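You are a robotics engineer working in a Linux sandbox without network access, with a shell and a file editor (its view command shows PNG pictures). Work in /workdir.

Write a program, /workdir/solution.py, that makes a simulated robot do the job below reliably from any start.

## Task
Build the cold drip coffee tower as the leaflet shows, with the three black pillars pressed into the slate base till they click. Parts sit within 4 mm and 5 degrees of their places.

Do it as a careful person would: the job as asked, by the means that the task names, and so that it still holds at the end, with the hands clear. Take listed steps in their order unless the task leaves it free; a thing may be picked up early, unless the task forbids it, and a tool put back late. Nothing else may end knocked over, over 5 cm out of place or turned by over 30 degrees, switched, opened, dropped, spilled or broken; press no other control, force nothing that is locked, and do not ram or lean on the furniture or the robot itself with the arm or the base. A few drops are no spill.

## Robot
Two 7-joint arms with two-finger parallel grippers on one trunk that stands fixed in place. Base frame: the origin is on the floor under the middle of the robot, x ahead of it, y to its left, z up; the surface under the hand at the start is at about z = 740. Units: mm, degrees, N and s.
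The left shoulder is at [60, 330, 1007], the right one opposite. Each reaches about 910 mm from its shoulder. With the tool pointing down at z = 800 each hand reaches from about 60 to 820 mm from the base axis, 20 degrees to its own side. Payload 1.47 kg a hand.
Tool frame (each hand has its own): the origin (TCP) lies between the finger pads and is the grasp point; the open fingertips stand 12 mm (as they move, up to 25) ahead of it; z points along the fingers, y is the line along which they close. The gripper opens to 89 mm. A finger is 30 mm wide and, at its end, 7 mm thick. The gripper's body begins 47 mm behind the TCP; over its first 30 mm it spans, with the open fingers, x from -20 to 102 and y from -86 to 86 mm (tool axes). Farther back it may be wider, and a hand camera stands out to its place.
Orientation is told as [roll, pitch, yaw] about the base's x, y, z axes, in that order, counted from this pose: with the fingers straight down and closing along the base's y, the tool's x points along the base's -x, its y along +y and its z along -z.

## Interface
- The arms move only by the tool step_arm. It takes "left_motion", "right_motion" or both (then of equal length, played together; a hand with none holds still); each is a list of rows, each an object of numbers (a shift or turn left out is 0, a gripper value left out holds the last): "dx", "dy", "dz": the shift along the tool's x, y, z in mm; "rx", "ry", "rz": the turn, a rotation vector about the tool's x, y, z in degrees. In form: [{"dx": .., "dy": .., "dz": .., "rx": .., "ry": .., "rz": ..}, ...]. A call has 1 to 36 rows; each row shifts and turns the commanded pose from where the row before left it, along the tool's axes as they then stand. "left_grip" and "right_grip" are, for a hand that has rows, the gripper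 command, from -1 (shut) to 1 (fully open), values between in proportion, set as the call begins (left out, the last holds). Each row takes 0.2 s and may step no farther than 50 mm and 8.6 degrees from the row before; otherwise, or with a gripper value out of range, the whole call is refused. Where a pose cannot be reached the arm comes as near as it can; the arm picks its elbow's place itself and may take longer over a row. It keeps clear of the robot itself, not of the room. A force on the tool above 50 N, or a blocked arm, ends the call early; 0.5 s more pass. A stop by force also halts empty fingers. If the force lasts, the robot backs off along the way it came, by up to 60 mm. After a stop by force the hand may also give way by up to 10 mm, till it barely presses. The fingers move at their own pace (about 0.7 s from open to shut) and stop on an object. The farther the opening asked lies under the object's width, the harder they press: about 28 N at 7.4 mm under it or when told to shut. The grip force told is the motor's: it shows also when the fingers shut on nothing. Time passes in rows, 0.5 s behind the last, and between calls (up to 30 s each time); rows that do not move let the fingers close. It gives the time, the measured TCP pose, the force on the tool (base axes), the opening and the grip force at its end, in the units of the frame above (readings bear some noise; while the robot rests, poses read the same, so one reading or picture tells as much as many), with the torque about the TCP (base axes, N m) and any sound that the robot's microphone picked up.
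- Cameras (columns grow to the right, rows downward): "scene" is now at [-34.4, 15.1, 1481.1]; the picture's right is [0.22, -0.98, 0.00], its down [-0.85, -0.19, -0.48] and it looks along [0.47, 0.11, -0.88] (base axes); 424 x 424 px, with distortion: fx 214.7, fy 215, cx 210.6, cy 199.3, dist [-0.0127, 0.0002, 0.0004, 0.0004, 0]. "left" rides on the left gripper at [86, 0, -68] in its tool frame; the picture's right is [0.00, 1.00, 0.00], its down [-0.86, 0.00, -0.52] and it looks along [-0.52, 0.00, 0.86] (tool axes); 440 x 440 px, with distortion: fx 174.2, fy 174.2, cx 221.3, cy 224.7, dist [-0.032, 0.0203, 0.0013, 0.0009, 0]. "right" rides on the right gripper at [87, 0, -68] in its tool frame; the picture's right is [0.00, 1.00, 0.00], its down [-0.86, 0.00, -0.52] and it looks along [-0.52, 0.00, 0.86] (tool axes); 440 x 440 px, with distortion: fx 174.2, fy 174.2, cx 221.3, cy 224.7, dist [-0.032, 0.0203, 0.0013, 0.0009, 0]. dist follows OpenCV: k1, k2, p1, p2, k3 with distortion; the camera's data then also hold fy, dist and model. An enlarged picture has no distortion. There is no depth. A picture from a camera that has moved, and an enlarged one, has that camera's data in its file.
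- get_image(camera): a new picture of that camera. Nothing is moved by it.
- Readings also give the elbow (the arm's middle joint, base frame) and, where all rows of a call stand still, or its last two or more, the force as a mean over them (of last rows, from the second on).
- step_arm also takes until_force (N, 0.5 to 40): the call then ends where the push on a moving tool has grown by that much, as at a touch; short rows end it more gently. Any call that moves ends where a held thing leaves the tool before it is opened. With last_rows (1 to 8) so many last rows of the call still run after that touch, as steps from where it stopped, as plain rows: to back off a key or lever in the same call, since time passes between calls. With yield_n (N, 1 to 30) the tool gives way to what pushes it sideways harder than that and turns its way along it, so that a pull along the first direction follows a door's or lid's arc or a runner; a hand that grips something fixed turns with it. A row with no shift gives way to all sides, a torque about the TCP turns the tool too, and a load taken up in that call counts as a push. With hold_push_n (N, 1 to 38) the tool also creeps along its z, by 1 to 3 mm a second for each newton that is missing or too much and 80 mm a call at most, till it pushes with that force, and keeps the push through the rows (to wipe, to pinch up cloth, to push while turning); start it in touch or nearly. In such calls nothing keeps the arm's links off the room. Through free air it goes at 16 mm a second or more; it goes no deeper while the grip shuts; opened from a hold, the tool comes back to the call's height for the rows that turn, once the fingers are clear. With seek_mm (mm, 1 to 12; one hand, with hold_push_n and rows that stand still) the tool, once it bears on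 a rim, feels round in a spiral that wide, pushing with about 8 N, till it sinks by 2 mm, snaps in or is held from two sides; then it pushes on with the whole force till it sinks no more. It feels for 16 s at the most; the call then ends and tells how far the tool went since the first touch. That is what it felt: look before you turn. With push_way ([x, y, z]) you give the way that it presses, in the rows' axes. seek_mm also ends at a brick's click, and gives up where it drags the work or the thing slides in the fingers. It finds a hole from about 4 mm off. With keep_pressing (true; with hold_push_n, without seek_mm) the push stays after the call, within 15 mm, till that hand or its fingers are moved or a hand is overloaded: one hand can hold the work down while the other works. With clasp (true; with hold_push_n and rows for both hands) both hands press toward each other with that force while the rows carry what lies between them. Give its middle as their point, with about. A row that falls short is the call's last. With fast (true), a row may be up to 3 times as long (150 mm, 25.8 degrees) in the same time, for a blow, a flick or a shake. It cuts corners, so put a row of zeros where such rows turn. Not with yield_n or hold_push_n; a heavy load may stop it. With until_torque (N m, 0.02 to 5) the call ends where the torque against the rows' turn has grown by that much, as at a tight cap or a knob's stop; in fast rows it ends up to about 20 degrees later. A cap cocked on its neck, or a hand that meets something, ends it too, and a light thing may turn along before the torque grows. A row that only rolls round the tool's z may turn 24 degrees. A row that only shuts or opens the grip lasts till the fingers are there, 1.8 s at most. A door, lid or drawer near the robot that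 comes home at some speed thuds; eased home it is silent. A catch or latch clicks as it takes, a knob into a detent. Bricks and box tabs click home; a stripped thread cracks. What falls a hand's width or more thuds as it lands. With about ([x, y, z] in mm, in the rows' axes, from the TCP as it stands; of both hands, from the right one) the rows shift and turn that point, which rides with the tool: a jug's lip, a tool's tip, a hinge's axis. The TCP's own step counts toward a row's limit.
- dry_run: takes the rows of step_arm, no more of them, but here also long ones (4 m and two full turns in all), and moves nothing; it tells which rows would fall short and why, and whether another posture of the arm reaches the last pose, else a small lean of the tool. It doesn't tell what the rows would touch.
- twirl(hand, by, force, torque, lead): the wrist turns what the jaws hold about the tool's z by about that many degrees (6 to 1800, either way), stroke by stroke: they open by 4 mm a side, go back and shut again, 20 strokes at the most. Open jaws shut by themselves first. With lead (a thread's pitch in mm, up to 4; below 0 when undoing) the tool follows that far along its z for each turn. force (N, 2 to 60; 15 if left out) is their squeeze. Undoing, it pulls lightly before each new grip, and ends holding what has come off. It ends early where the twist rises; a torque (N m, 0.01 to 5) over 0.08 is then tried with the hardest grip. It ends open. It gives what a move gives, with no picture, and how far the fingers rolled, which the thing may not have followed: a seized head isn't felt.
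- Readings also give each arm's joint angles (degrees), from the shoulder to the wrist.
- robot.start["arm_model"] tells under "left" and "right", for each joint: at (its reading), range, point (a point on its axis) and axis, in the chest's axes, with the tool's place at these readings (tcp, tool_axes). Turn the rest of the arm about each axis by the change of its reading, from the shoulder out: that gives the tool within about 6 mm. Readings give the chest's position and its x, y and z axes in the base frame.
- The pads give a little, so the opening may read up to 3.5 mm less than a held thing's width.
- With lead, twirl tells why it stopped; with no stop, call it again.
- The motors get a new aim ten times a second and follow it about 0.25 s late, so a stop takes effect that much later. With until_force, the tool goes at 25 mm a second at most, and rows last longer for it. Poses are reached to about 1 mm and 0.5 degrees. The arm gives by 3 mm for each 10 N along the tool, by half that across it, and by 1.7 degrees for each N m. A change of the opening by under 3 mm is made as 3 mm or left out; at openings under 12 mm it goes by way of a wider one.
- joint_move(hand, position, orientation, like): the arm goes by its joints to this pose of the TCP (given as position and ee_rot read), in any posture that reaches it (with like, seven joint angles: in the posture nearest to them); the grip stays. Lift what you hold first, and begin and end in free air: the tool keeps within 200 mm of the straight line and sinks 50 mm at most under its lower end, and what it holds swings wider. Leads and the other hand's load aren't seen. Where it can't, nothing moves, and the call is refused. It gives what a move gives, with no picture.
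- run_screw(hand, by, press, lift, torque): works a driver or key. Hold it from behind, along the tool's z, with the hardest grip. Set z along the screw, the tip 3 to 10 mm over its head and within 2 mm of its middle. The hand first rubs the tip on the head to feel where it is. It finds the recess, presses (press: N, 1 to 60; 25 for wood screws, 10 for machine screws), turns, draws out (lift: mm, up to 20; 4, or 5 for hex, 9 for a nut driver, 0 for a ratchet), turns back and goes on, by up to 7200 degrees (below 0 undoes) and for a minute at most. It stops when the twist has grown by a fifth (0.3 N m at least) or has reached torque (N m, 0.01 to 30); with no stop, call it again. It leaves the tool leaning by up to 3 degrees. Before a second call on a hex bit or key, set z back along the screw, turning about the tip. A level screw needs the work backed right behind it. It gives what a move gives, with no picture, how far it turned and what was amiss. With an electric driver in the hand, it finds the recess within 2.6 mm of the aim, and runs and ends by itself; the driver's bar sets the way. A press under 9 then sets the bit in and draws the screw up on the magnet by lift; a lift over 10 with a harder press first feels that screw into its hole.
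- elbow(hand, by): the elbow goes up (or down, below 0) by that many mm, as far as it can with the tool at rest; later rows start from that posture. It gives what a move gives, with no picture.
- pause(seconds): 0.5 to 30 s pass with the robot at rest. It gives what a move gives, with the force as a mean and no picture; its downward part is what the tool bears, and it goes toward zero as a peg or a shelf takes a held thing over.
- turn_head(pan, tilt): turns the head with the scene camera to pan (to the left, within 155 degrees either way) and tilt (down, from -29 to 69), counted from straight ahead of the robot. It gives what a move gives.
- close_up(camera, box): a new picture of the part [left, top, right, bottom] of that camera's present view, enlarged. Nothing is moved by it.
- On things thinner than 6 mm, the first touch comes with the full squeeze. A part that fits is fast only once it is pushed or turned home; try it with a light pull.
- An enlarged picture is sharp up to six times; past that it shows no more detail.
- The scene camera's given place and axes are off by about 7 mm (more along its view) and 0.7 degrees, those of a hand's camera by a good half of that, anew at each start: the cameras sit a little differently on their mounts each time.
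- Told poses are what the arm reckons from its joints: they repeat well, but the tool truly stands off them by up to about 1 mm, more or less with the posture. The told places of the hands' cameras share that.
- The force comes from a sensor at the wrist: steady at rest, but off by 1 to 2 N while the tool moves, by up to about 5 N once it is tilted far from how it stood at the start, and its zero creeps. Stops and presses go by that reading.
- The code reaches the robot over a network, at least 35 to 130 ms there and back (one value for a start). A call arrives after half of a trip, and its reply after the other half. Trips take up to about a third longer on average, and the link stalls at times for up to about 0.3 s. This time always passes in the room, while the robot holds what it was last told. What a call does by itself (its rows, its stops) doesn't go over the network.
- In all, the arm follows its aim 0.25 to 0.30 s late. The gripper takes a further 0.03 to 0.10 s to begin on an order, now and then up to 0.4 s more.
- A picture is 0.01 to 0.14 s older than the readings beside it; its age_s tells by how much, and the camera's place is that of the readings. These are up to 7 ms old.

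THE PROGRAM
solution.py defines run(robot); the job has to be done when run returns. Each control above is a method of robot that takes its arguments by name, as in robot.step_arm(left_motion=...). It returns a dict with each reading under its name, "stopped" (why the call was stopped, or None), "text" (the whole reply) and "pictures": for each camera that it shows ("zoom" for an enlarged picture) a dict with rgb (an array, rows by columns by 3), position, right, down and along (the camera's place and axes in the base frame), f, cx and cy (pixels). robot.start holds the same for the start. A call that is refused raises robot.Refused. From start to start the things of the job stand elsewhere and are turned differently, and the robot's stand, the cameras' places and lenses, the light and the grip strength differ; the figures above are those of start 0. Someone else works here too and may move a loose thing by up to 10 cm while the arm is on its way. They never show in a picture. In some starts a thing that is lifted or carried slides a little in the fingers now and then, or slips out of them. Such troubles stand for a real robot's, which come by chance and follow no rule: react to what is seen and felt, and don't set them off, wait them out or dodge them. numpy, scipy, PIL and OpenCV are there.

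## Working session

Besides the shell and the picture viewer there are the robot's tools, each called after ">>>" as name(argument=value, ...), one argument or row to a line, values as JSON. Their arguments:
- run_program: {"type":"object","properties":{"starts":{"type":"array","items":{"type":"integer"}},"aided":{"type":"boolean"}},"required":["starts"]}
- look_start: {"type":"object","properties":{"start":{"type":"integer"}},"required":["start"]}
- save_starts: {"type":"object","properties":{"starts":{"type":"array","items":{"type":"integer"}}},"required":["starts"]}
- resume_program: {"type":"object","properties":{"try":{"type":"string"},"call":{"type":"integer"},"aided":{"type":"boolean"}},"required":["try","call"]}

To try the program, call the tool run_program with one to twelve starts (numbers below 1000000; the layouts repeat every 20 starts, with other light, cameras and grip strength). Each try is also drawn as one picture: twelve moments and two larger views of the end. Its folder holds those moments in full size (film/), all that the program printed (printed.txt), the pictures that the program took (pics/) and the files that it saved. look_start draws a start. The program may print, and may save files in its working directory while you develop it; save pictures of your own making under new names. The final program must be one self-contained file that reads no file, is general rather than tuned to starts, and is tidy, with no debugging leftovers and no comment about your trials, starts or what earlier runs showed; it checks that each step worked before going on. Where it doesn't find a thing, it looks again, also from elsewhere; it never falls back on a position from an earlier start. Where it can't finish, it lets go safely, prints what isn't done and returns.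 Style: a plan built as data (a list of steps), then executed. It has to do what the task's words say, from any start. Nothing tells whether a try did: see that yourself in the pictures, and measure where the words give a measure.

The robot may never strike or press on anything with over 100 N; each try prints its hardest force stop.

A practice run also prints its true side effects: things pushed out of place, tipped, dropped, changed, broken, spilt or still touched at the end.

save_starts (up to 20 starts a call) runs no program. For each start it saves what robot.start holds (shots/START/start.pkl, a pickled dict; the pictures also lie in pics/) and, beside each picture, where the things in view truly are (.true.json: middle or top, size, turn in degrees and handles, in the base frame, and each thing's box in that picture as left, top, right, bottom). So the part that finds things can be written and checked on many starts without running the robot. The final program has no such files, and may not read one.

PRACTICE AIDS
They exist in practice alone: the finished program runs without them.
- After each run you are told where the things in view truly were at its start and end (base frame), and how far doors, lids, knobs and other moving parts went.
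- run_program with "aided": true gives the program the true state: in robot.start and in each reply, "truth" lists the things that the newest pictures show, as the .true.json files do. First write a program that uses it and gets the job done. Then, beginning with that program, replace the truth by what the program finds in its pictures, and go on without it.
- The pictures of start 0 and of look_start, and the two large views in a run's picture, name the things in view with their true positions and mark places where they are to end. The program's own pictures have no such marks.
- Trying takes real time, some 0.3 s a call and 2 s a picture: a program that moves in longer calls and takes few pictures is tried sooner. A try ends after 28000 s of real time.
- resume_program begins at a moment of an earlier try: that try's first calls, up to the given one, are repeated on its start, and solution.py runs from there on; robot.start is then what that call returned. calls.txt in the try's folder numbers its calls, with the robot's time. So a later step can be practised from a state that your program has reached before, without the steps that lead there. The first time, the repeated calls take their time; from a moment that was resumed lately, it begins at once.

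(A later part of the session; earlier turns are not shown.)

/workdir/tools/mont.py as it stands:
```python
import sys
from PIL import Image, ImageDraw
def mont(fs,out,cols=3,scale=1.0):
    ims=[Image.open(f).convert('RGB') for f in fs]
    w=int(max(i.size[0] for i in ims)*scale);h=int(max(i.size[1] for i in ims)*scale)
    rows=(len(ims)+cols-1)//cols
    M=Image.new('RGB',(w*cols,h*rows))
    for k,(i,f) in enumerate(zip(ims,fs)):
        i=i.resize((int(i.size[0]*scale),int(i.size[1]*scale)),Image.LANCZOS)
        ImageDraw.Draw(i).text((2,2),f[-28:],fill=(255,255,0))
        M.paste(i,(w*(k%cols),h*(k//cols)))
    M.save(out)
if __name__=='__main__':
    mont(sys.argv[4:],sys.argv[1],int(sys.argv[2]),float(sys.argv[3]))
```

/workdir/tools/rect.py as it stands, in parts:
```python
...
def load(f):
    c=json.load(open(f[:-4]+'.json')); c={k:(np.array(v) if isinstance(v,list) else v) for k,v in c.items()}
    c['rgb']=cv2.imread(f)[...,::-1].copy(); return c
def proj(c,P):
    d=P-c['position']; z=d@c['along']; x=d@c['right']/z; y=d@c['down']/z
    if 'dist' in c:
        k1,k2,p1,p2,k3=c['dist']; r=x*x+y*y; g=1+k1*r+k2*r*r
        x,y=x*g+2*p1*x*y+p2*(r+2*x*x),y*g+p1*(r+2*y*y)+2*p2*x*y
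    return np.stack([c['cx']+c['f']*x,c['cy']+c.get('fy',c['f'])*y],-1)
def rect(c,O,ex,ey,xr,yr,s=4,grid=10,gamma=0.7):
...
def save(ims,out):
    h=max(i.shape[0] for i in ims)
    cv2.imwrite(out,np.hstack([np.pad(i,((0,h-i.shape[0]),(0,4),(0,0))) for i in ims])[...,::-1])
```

View /workdir/tmp/m.png

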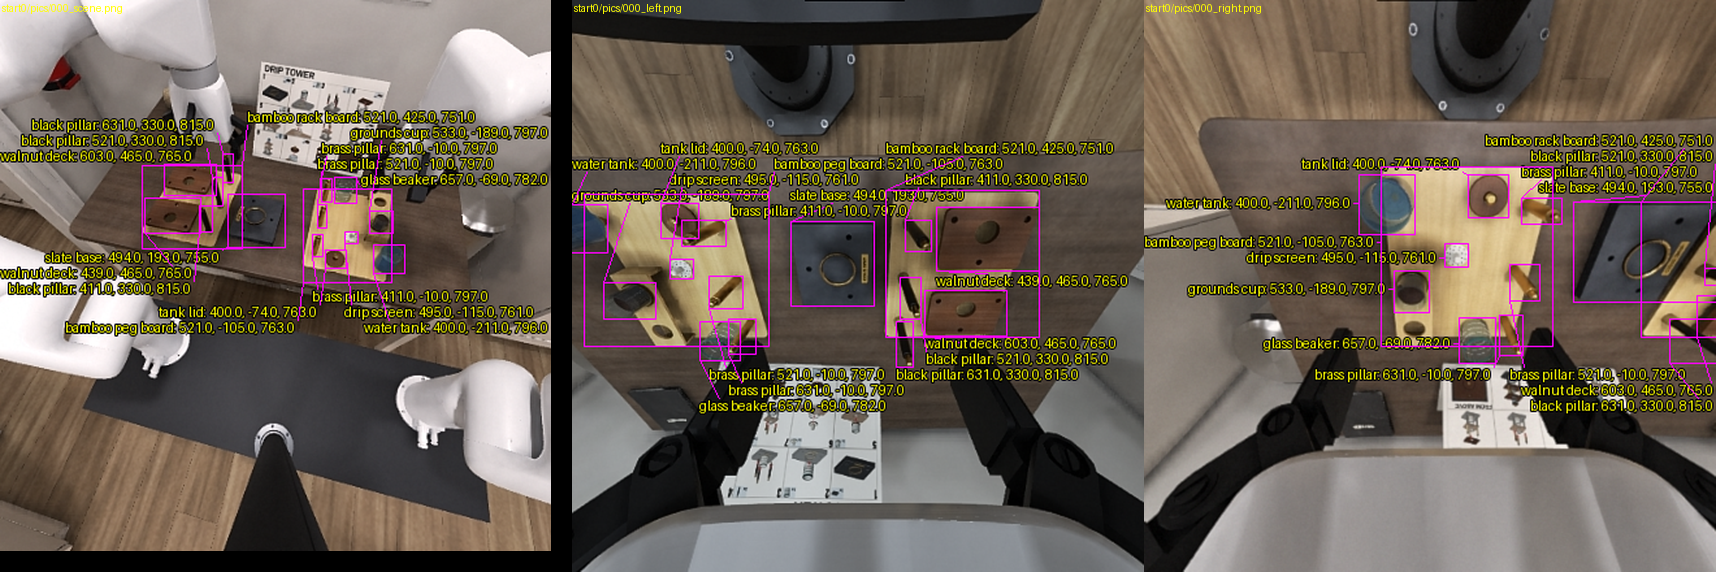

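```bash
cd /workdir && python3 tools/mont.py tmp/m.png 4 1.0 runs/008_start6/pics/00[6-9]*.png runs/008_start6/pics/01[2-8]*.png && python3 -c "
import json
print(json.load(open('runs/008_start6/pics/007_zoom.json')))"; python3 - <<'E'
import json,glob
for s in range(20):
    t=json.load(open(glob.glob(f'/workdir/shots/{s}/pics/*scene*.true.json')[0]))['things']
    d={}
    for x in t: d.setdefault(x['name'],[]).append(x)
    f=lambda n:(' '.join(f"{int(x['centre'][0])},{int(x['centre'][1])}" + (f"/{int(x['yaw'])}" if 'base' in n or 'board' in n else '') + (f"t{x['tilt']}" if x['tilt'] else '') for x in d.get(n,[])) or '-')
    print(s,'base',f('slate base'),'peg',f('bamboo peg board'),'rack',f('bamboo rack board'),'bk',f('glass beaker'),'scr',f('drip screen'),'lid',f('tank lid'),'tank',f('water tank'),'cup',f('grounds cup'))
E
```

```text
{'position': [472.3, 350.8, 1161.7], 'right': [0.0013, -1.0, -0.0015], 'down': [-0.9325, -0.0017, 0.3611], 'along': [-0.3611, 0.0009, -0.9325], 'f': 330.9, 'cx': 248.1, 'cy': 416.8, 'age_s': 0.035}
0 base 494,193/179 peg 521,-105/-90 rack 521,425/-90 bk 657,-69 scr 495,-115 lid 400,-74 tank 400,-211 cup 533,-189
1 base 588,164/115 peg 571,-105/-90 rack 571,425/-90 bk 648,-72 scr 404,-115t22 lid 440,-208 tank 679,-189 cup 583,-189
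2 base 567,206/38 peg 621,-55/-90 rack - bk 711,-63 scr 598,-54 lid 466,-149 tank 729,-139 cup 633,-139
3 base 600,50/74 peg 601,-202/-90 rack 582,321/-85 bk 716,-169 scr 610,-205 lid 459,-213 tank 710,-285 cup 614,-285
4 base 459,56/-4 peg 521,-205/-90 rack 521,325/-90 bk 588,-195 scr 488,-171 lid 362,-266 tank 629,-289 cup 533,-289
5 base 510,172/30 peg 521,-105/-90 rack 521,425/-90 bk 603,-113 scr 397,-203 lid 515,-102 tank 629,-189 cup 533,-189
6 base 595,127/-172 peg 621,-155/-90 rack 622,379/-88 bk 721,-140 scr 467,-260 lid 452,-148t15 tank 729,-239 cup 633,-239
7 base 556,159/143 peg 521,-105/-90 rack 530,420/-92 bk 441,-208 scr 581,-121 lid 429,-113 tank 629,-189 cup 533,-189
8 base 465,111/-29 peg 544,-157/-90 rack 517,371/-89 bk 618,-134 scr 510,-151 lid 387,-170 tank 651,-242 cup 555,-241
9 base 433,57/37 peg 525,-207/-91 rack 520,322/-85 bk 673,-198 scr 488,-217 lid 450,-301 tank 631,-294 cup 535,-291
10 base 578,111/24 peg 622,-151/-88 rack 623,372/-87 bk 714,-146 scr 489,-122 lid 484,-209 tank 732,-232 cup 636,-235
11 base 525,106/9 peg 521,-155/-90 rack 521,375/-90 bk 621,-140 scr 543,-119 lid 374,-244 tank 629,-239 cup 533,-239
12 base 502,106/62 peg 521,-155/-90 rack 530,384/-90 bk 621,-140 scr 514,-129 lid 382,-146 tank 629,-239 cup 533,-239
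13 base 514,215/-99 peg 571,-55/-90 rack 575,472/-86 bk 671,-40 scr 557,-32 lid 436,-23 tank 679,-139 cup 583,-139
14 base 435,55/122 peg 521,-205/-90 rack 520,319/-86 bk 670,-186 scr 543,-217 lid 378,-309 tank 629,-289 cup 533,-289
15 base 609,140/170 peg 571,-105/-90 rack 571,425/-90 bk 698,-100 scr 571,-111 lid 494,-209 tank 679,-189 cup 583,-189
16 base 579,81/82 peg 571,-205/-90 rack 568,325/-88 bk 671,-190 scr 597,-218 lid 460,-295 tank 417,-193 cup 583,-289
17 base 435,53/85 peg 533,-202/-87 rack 515,322/-87 bk 656,-201 scr 507,-209 lid 389,-218 tank 645,-281 cup 549,-286
18 base 556,198/7 peg 521,-105/-90 rack 521,425/-90 bk 558,-111 scr 382,-109 lid 420,-212 tank 629,-189 cup 533,-189
19 base 562,58/-87 peg 571,-205/-90 rack 571,325/-90 bk 727,-181 scr 584,-205 lid 430,-249 tank 679,-289 cup 583,-289
```

View /workdir/tmp/m.png

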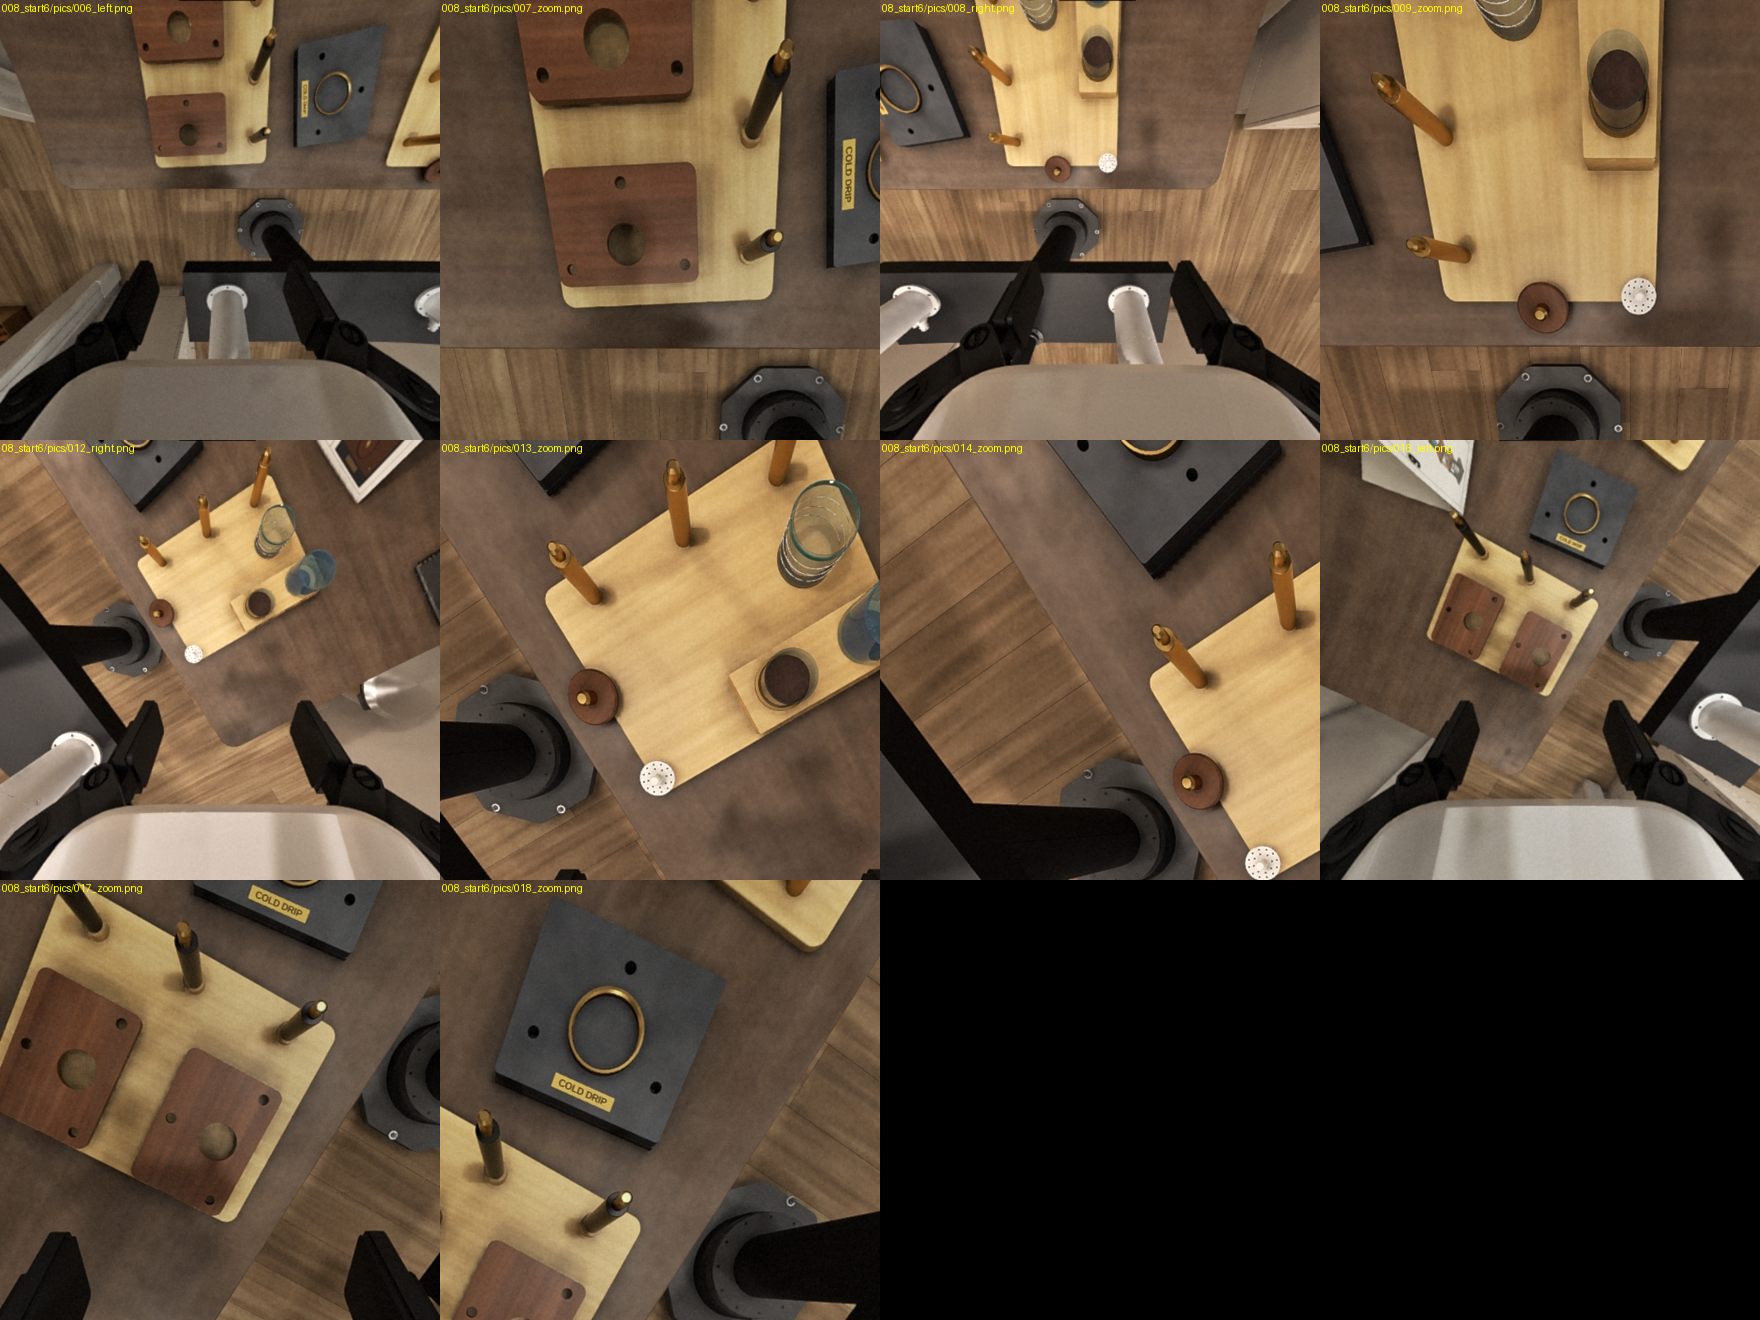

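```bash
cd /workdir && python3 - <<'E'
import pickle,numpy as np,cv2
ims=[]
for s in range(20):
    st=pickle.load(open(f'shots/{s}/start.pkl','rb'))
    im=st['pictures']['scene']['rgb'][20:260,60:380].copy()
    cv2.putText(im,str(s),(2,14),0,0.5,(255,0,0),2)
    ims.append(im)
M=np.vstack([np.hstack(ims[i:i+5]) for i in range(0,20,5)])
cv2.imwrite('tmp/m.png',M[...,::-1])
E
```

```text
(no output)
```

View /workdir/tmp/m.png

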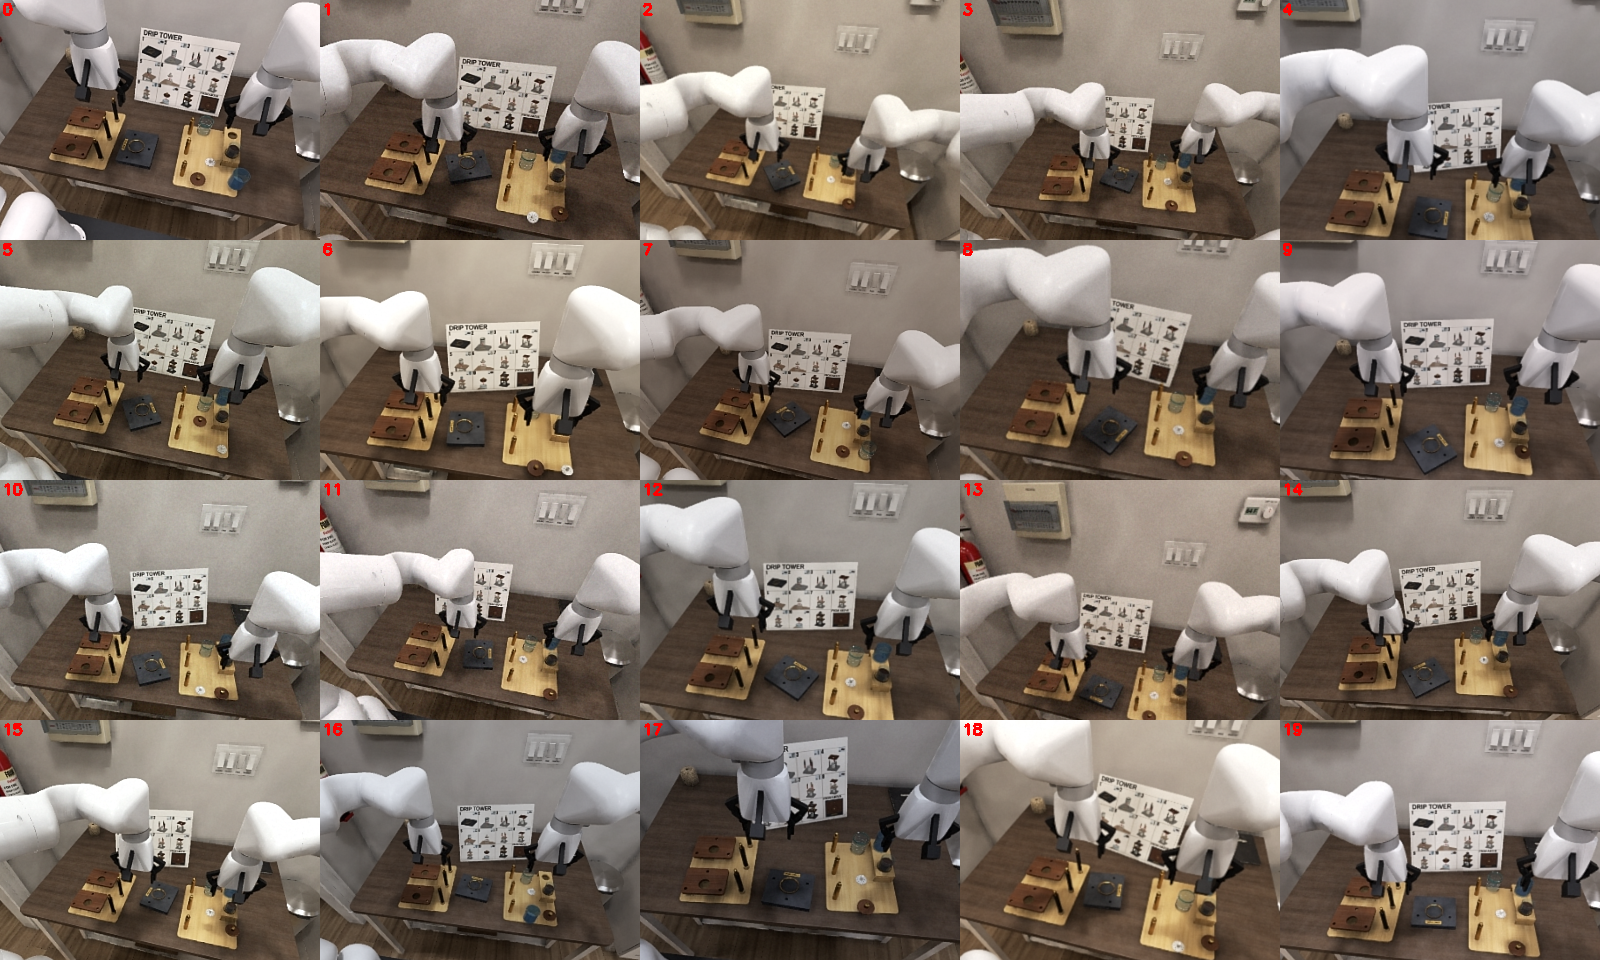

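```bash
cd /workdir && python3 - <<'E'
import pickle,numpy as np,cv2,sys,json,glob
sys.path.insert(0,'tools'); from rect import *
ims=[]
for s in range(20):
    st=pickle.load(open(f'shots/{s}/start.pkl','rb'))
    t=json.load(open(glob.glob(f'/workdir/shots/{s}/pics/*scene*.true.json')[0]))['things']
    c=[x for x in t if 'peg' in x['name']][0]['centre']
    im=rect(st['pictures']['scene'],[c[0],c[1]+265,740],[0,-1,0],[1,0,0],(-400,400),(-200,400),s=0.5,grid=50,gamma=0.9)
    cv2.putText(im,str(s),(22,34),0,0.5,(255,0,0),2)
    ims.append(im)
M=np.vstack([np.hstack(ims[i:i+4]) for i in range(0,20,4)])
cv2.imwrite('tmp/m.png',M[...,::-1])
E
```

```text
(no output)
```

View /workdir/tmp/m.png

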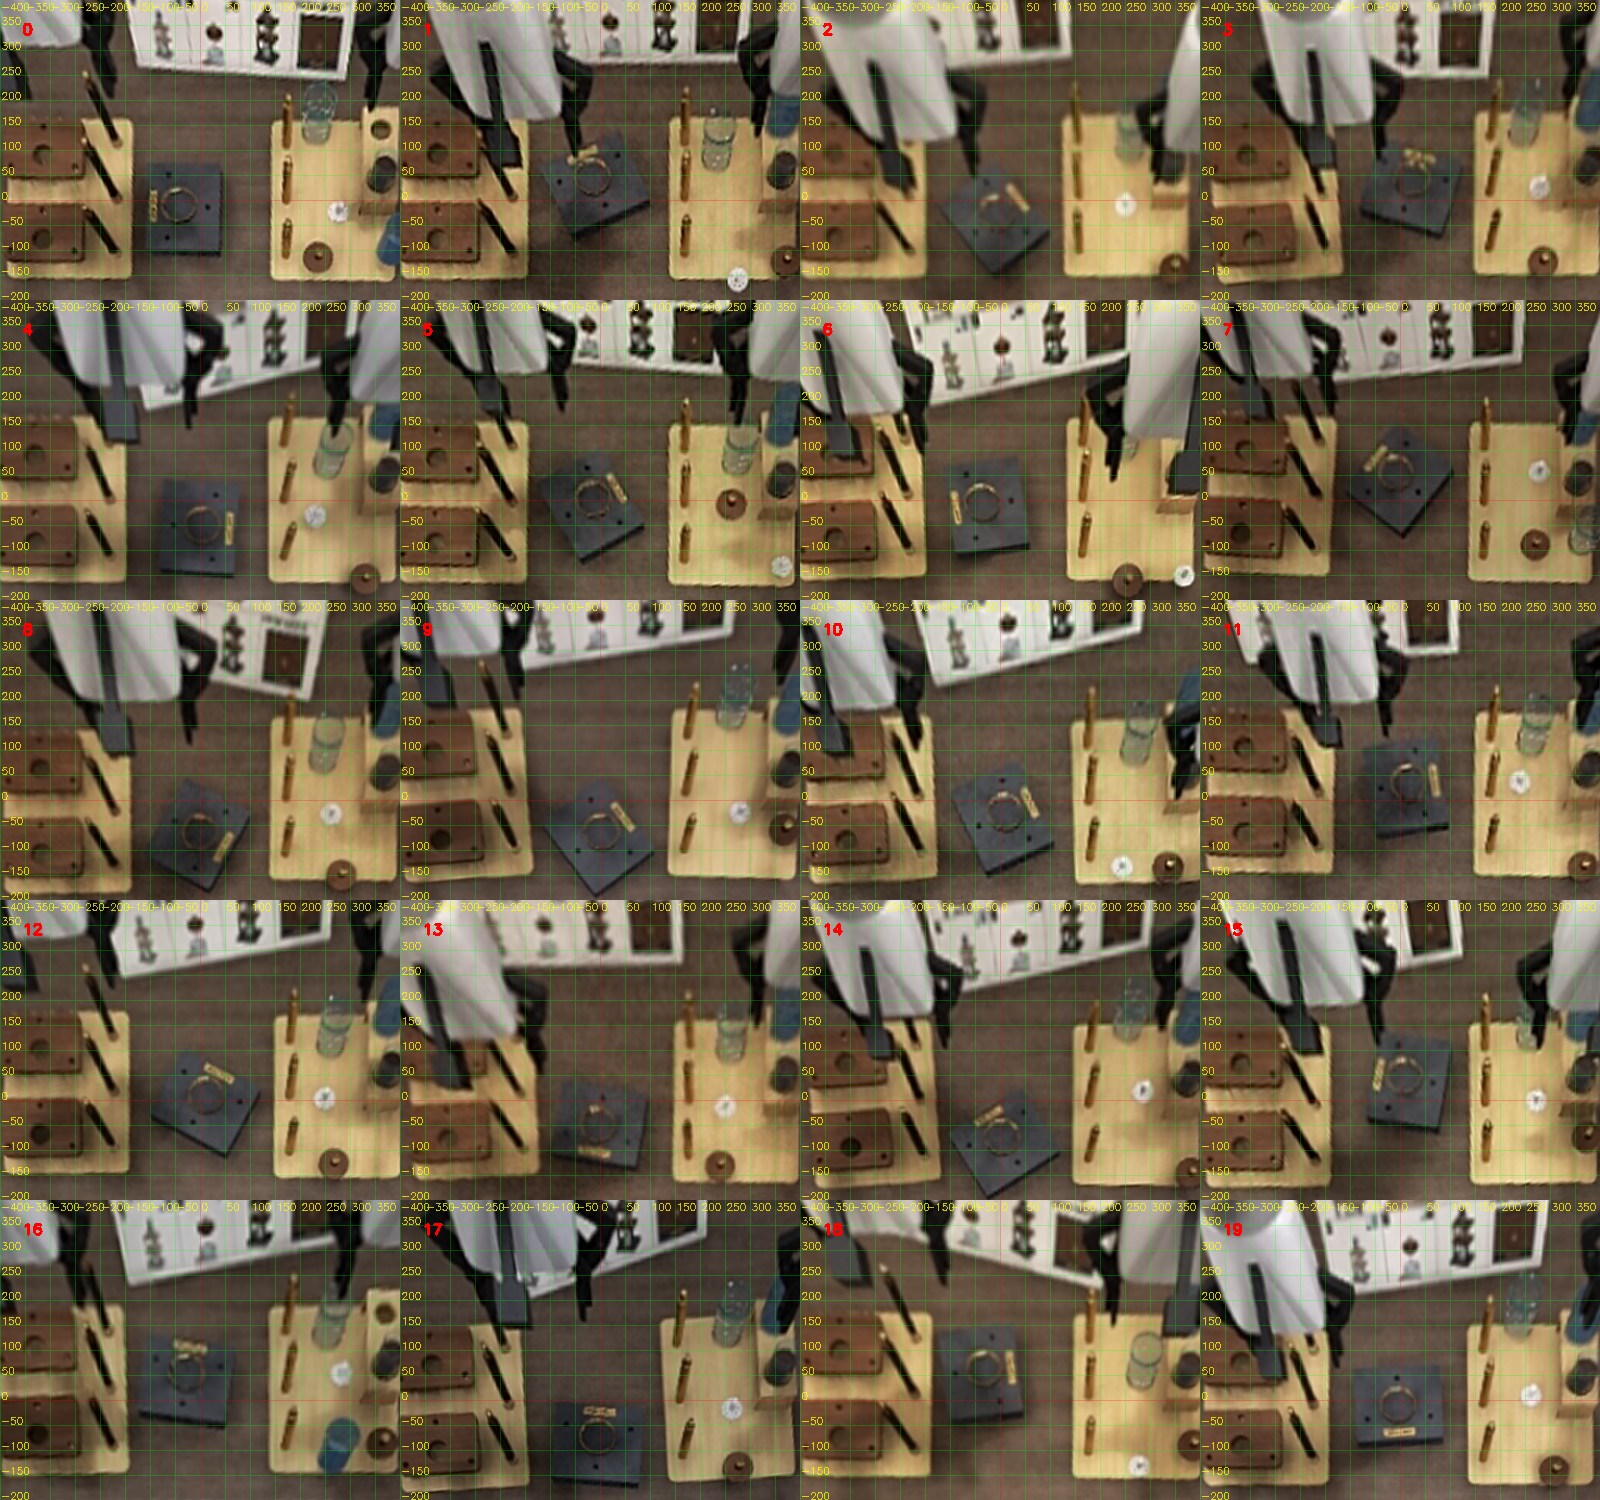

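```bash
cd /workdir && python3 - <<'E'
import pickle,numpy as np,cv2,sys,json,glob
sys.path.insert(0,'tools'); from rect import *
st=pickle.load(open(f'shots/0/start.pkl','rb'))
c=st['pictures']['scene']
a=cv2.resize(c['rgb'][40:150,180:320],None,fx=6,fy=6,interpolation=cv2.INTER_CUBIC)
b=cv2.resize(st['pictures']['left']['rgb'][280:420,100:260],None,fx=4.7,fy=4.7,interpolation=cv2.INTER_CUBIC)
save([a,b],'tmp/m.png')
E
python3 tools/mont.py tmp/m2.png 1 1.0 runs/007_start0/film.png
```

```text
(no output)
```

View /workdir/tmp/m.png

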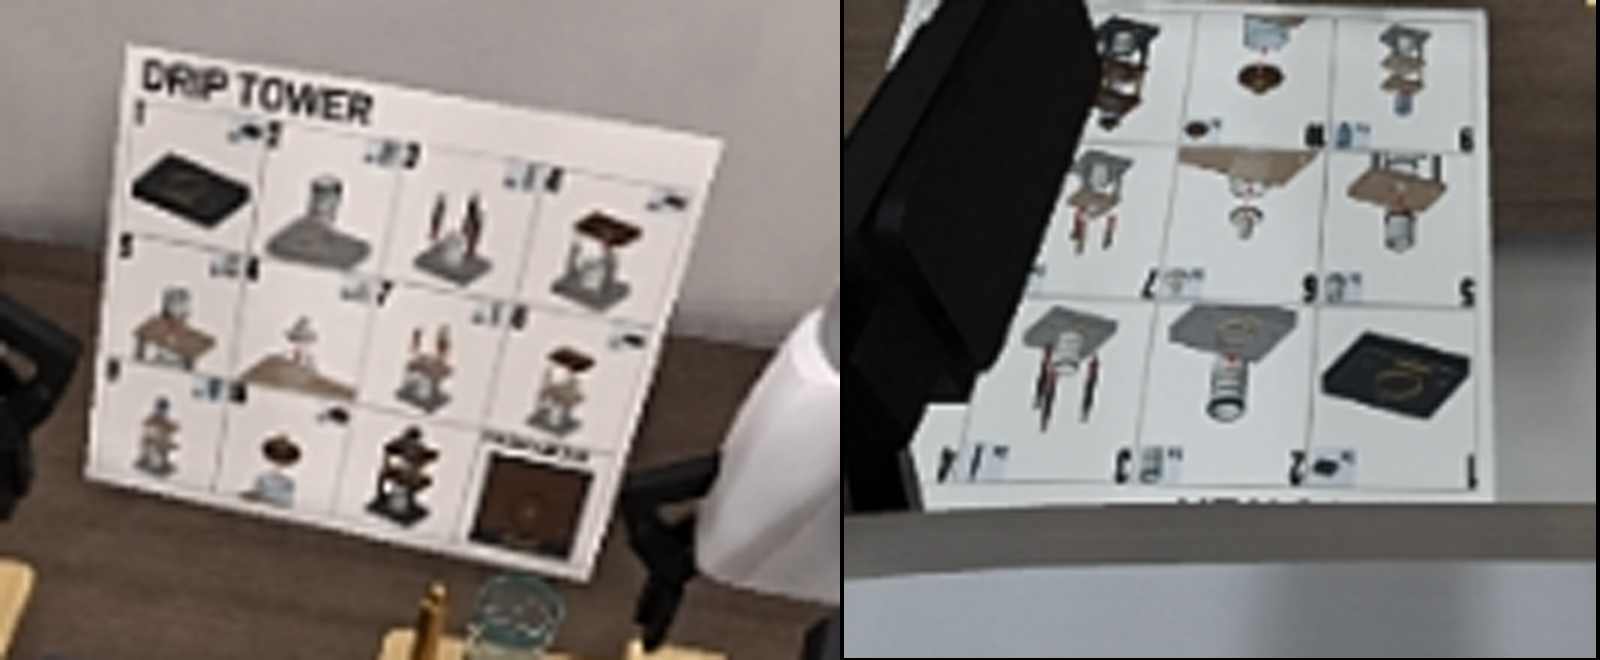

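View /workdir/tmp/m2.png

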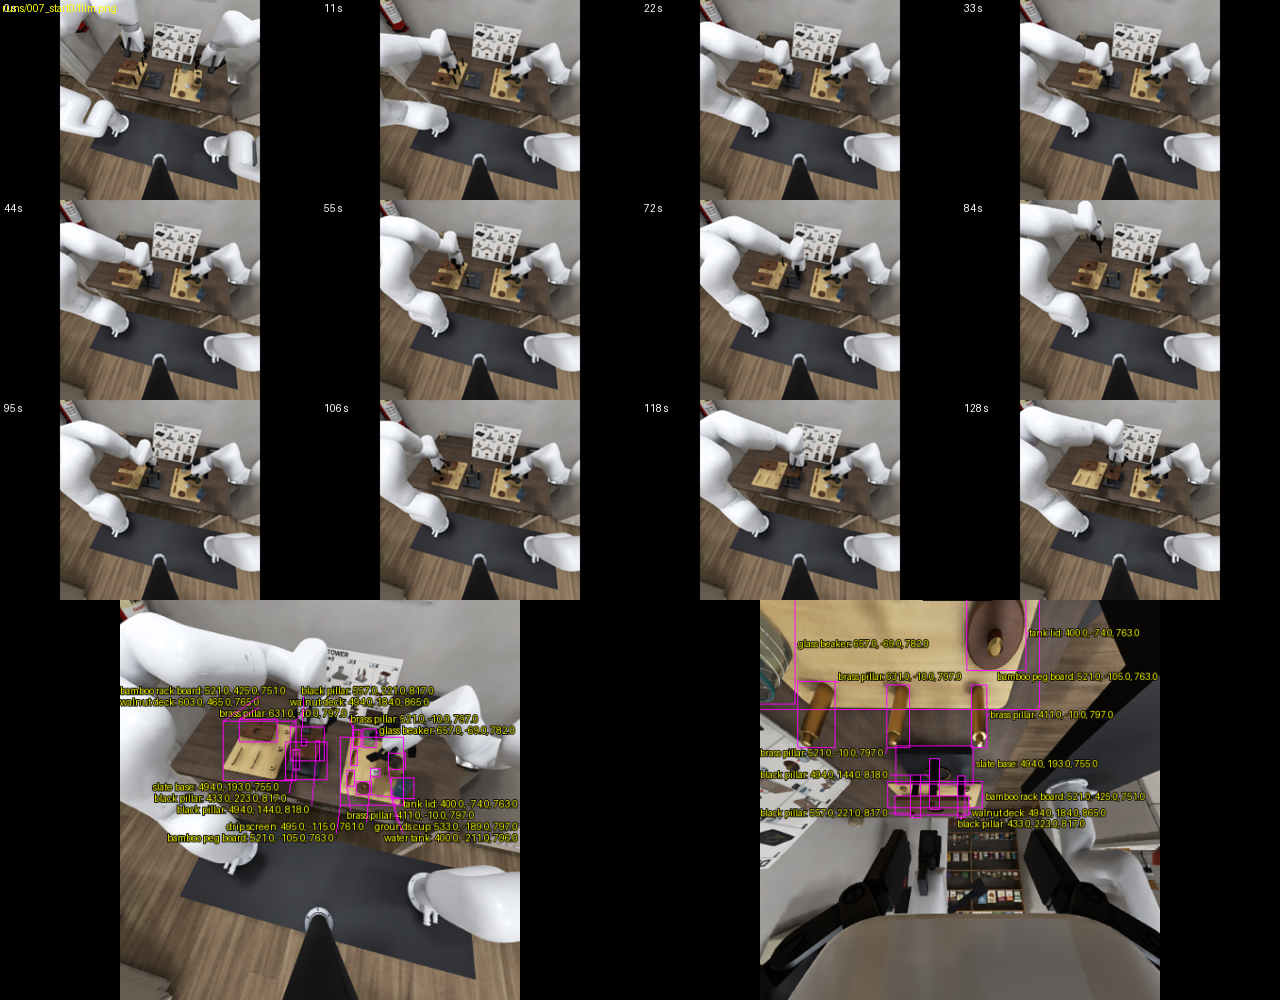

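```bash
cd /workdir && python3 - <<'E'
import pickle,numpy as np,cv2,sys,json,glob
sys.path.insert(0,'tools'); from rect import *
from scipy.optimize import least_squares
st=pickle.load(open(f'shots/0/start.pkl','rb'))
c=st['pictures']['scene']
uv=np.array([(125,44),(726,139),(85,476),(588,581)])/6+[180,40]-0.42
def P(p):
    x,y,yaw,w,h,lean=p; a=np.radians(yaw); l=np.radians(lean)
    n=np.array([np.cos(a),np.sin(a),0]); e=np.array([-np.sin(a),np.cos(a),0]); up=n*np.sin(l)+[0,0,np.cos(l)]
    o=np.array([x,y,741])
    return np.array([o+e*w/2+up*h,o-e*w/2+up*h,o+e*w/2,o-e*w/2])
r=least_squares(lambda p:(proj(c,P(p))-uv).ravel(),[800,100,0,420,300,15]); print(r.x,r.fun.round(2),P(r.x).round())
E
```

```text
[775.25164222  77.22659967  -3.91930619 416.31997224 297.14224102
  28.47523359] [-0.02 -0.1  -0.12  0.06  0.04  0.    0.12  0.04] [[ 931.  275. 1002.]
 [ 902. -140. 1002.]
 [ 789.  285.  741.]
 [ 761. -130.  741.]]
```

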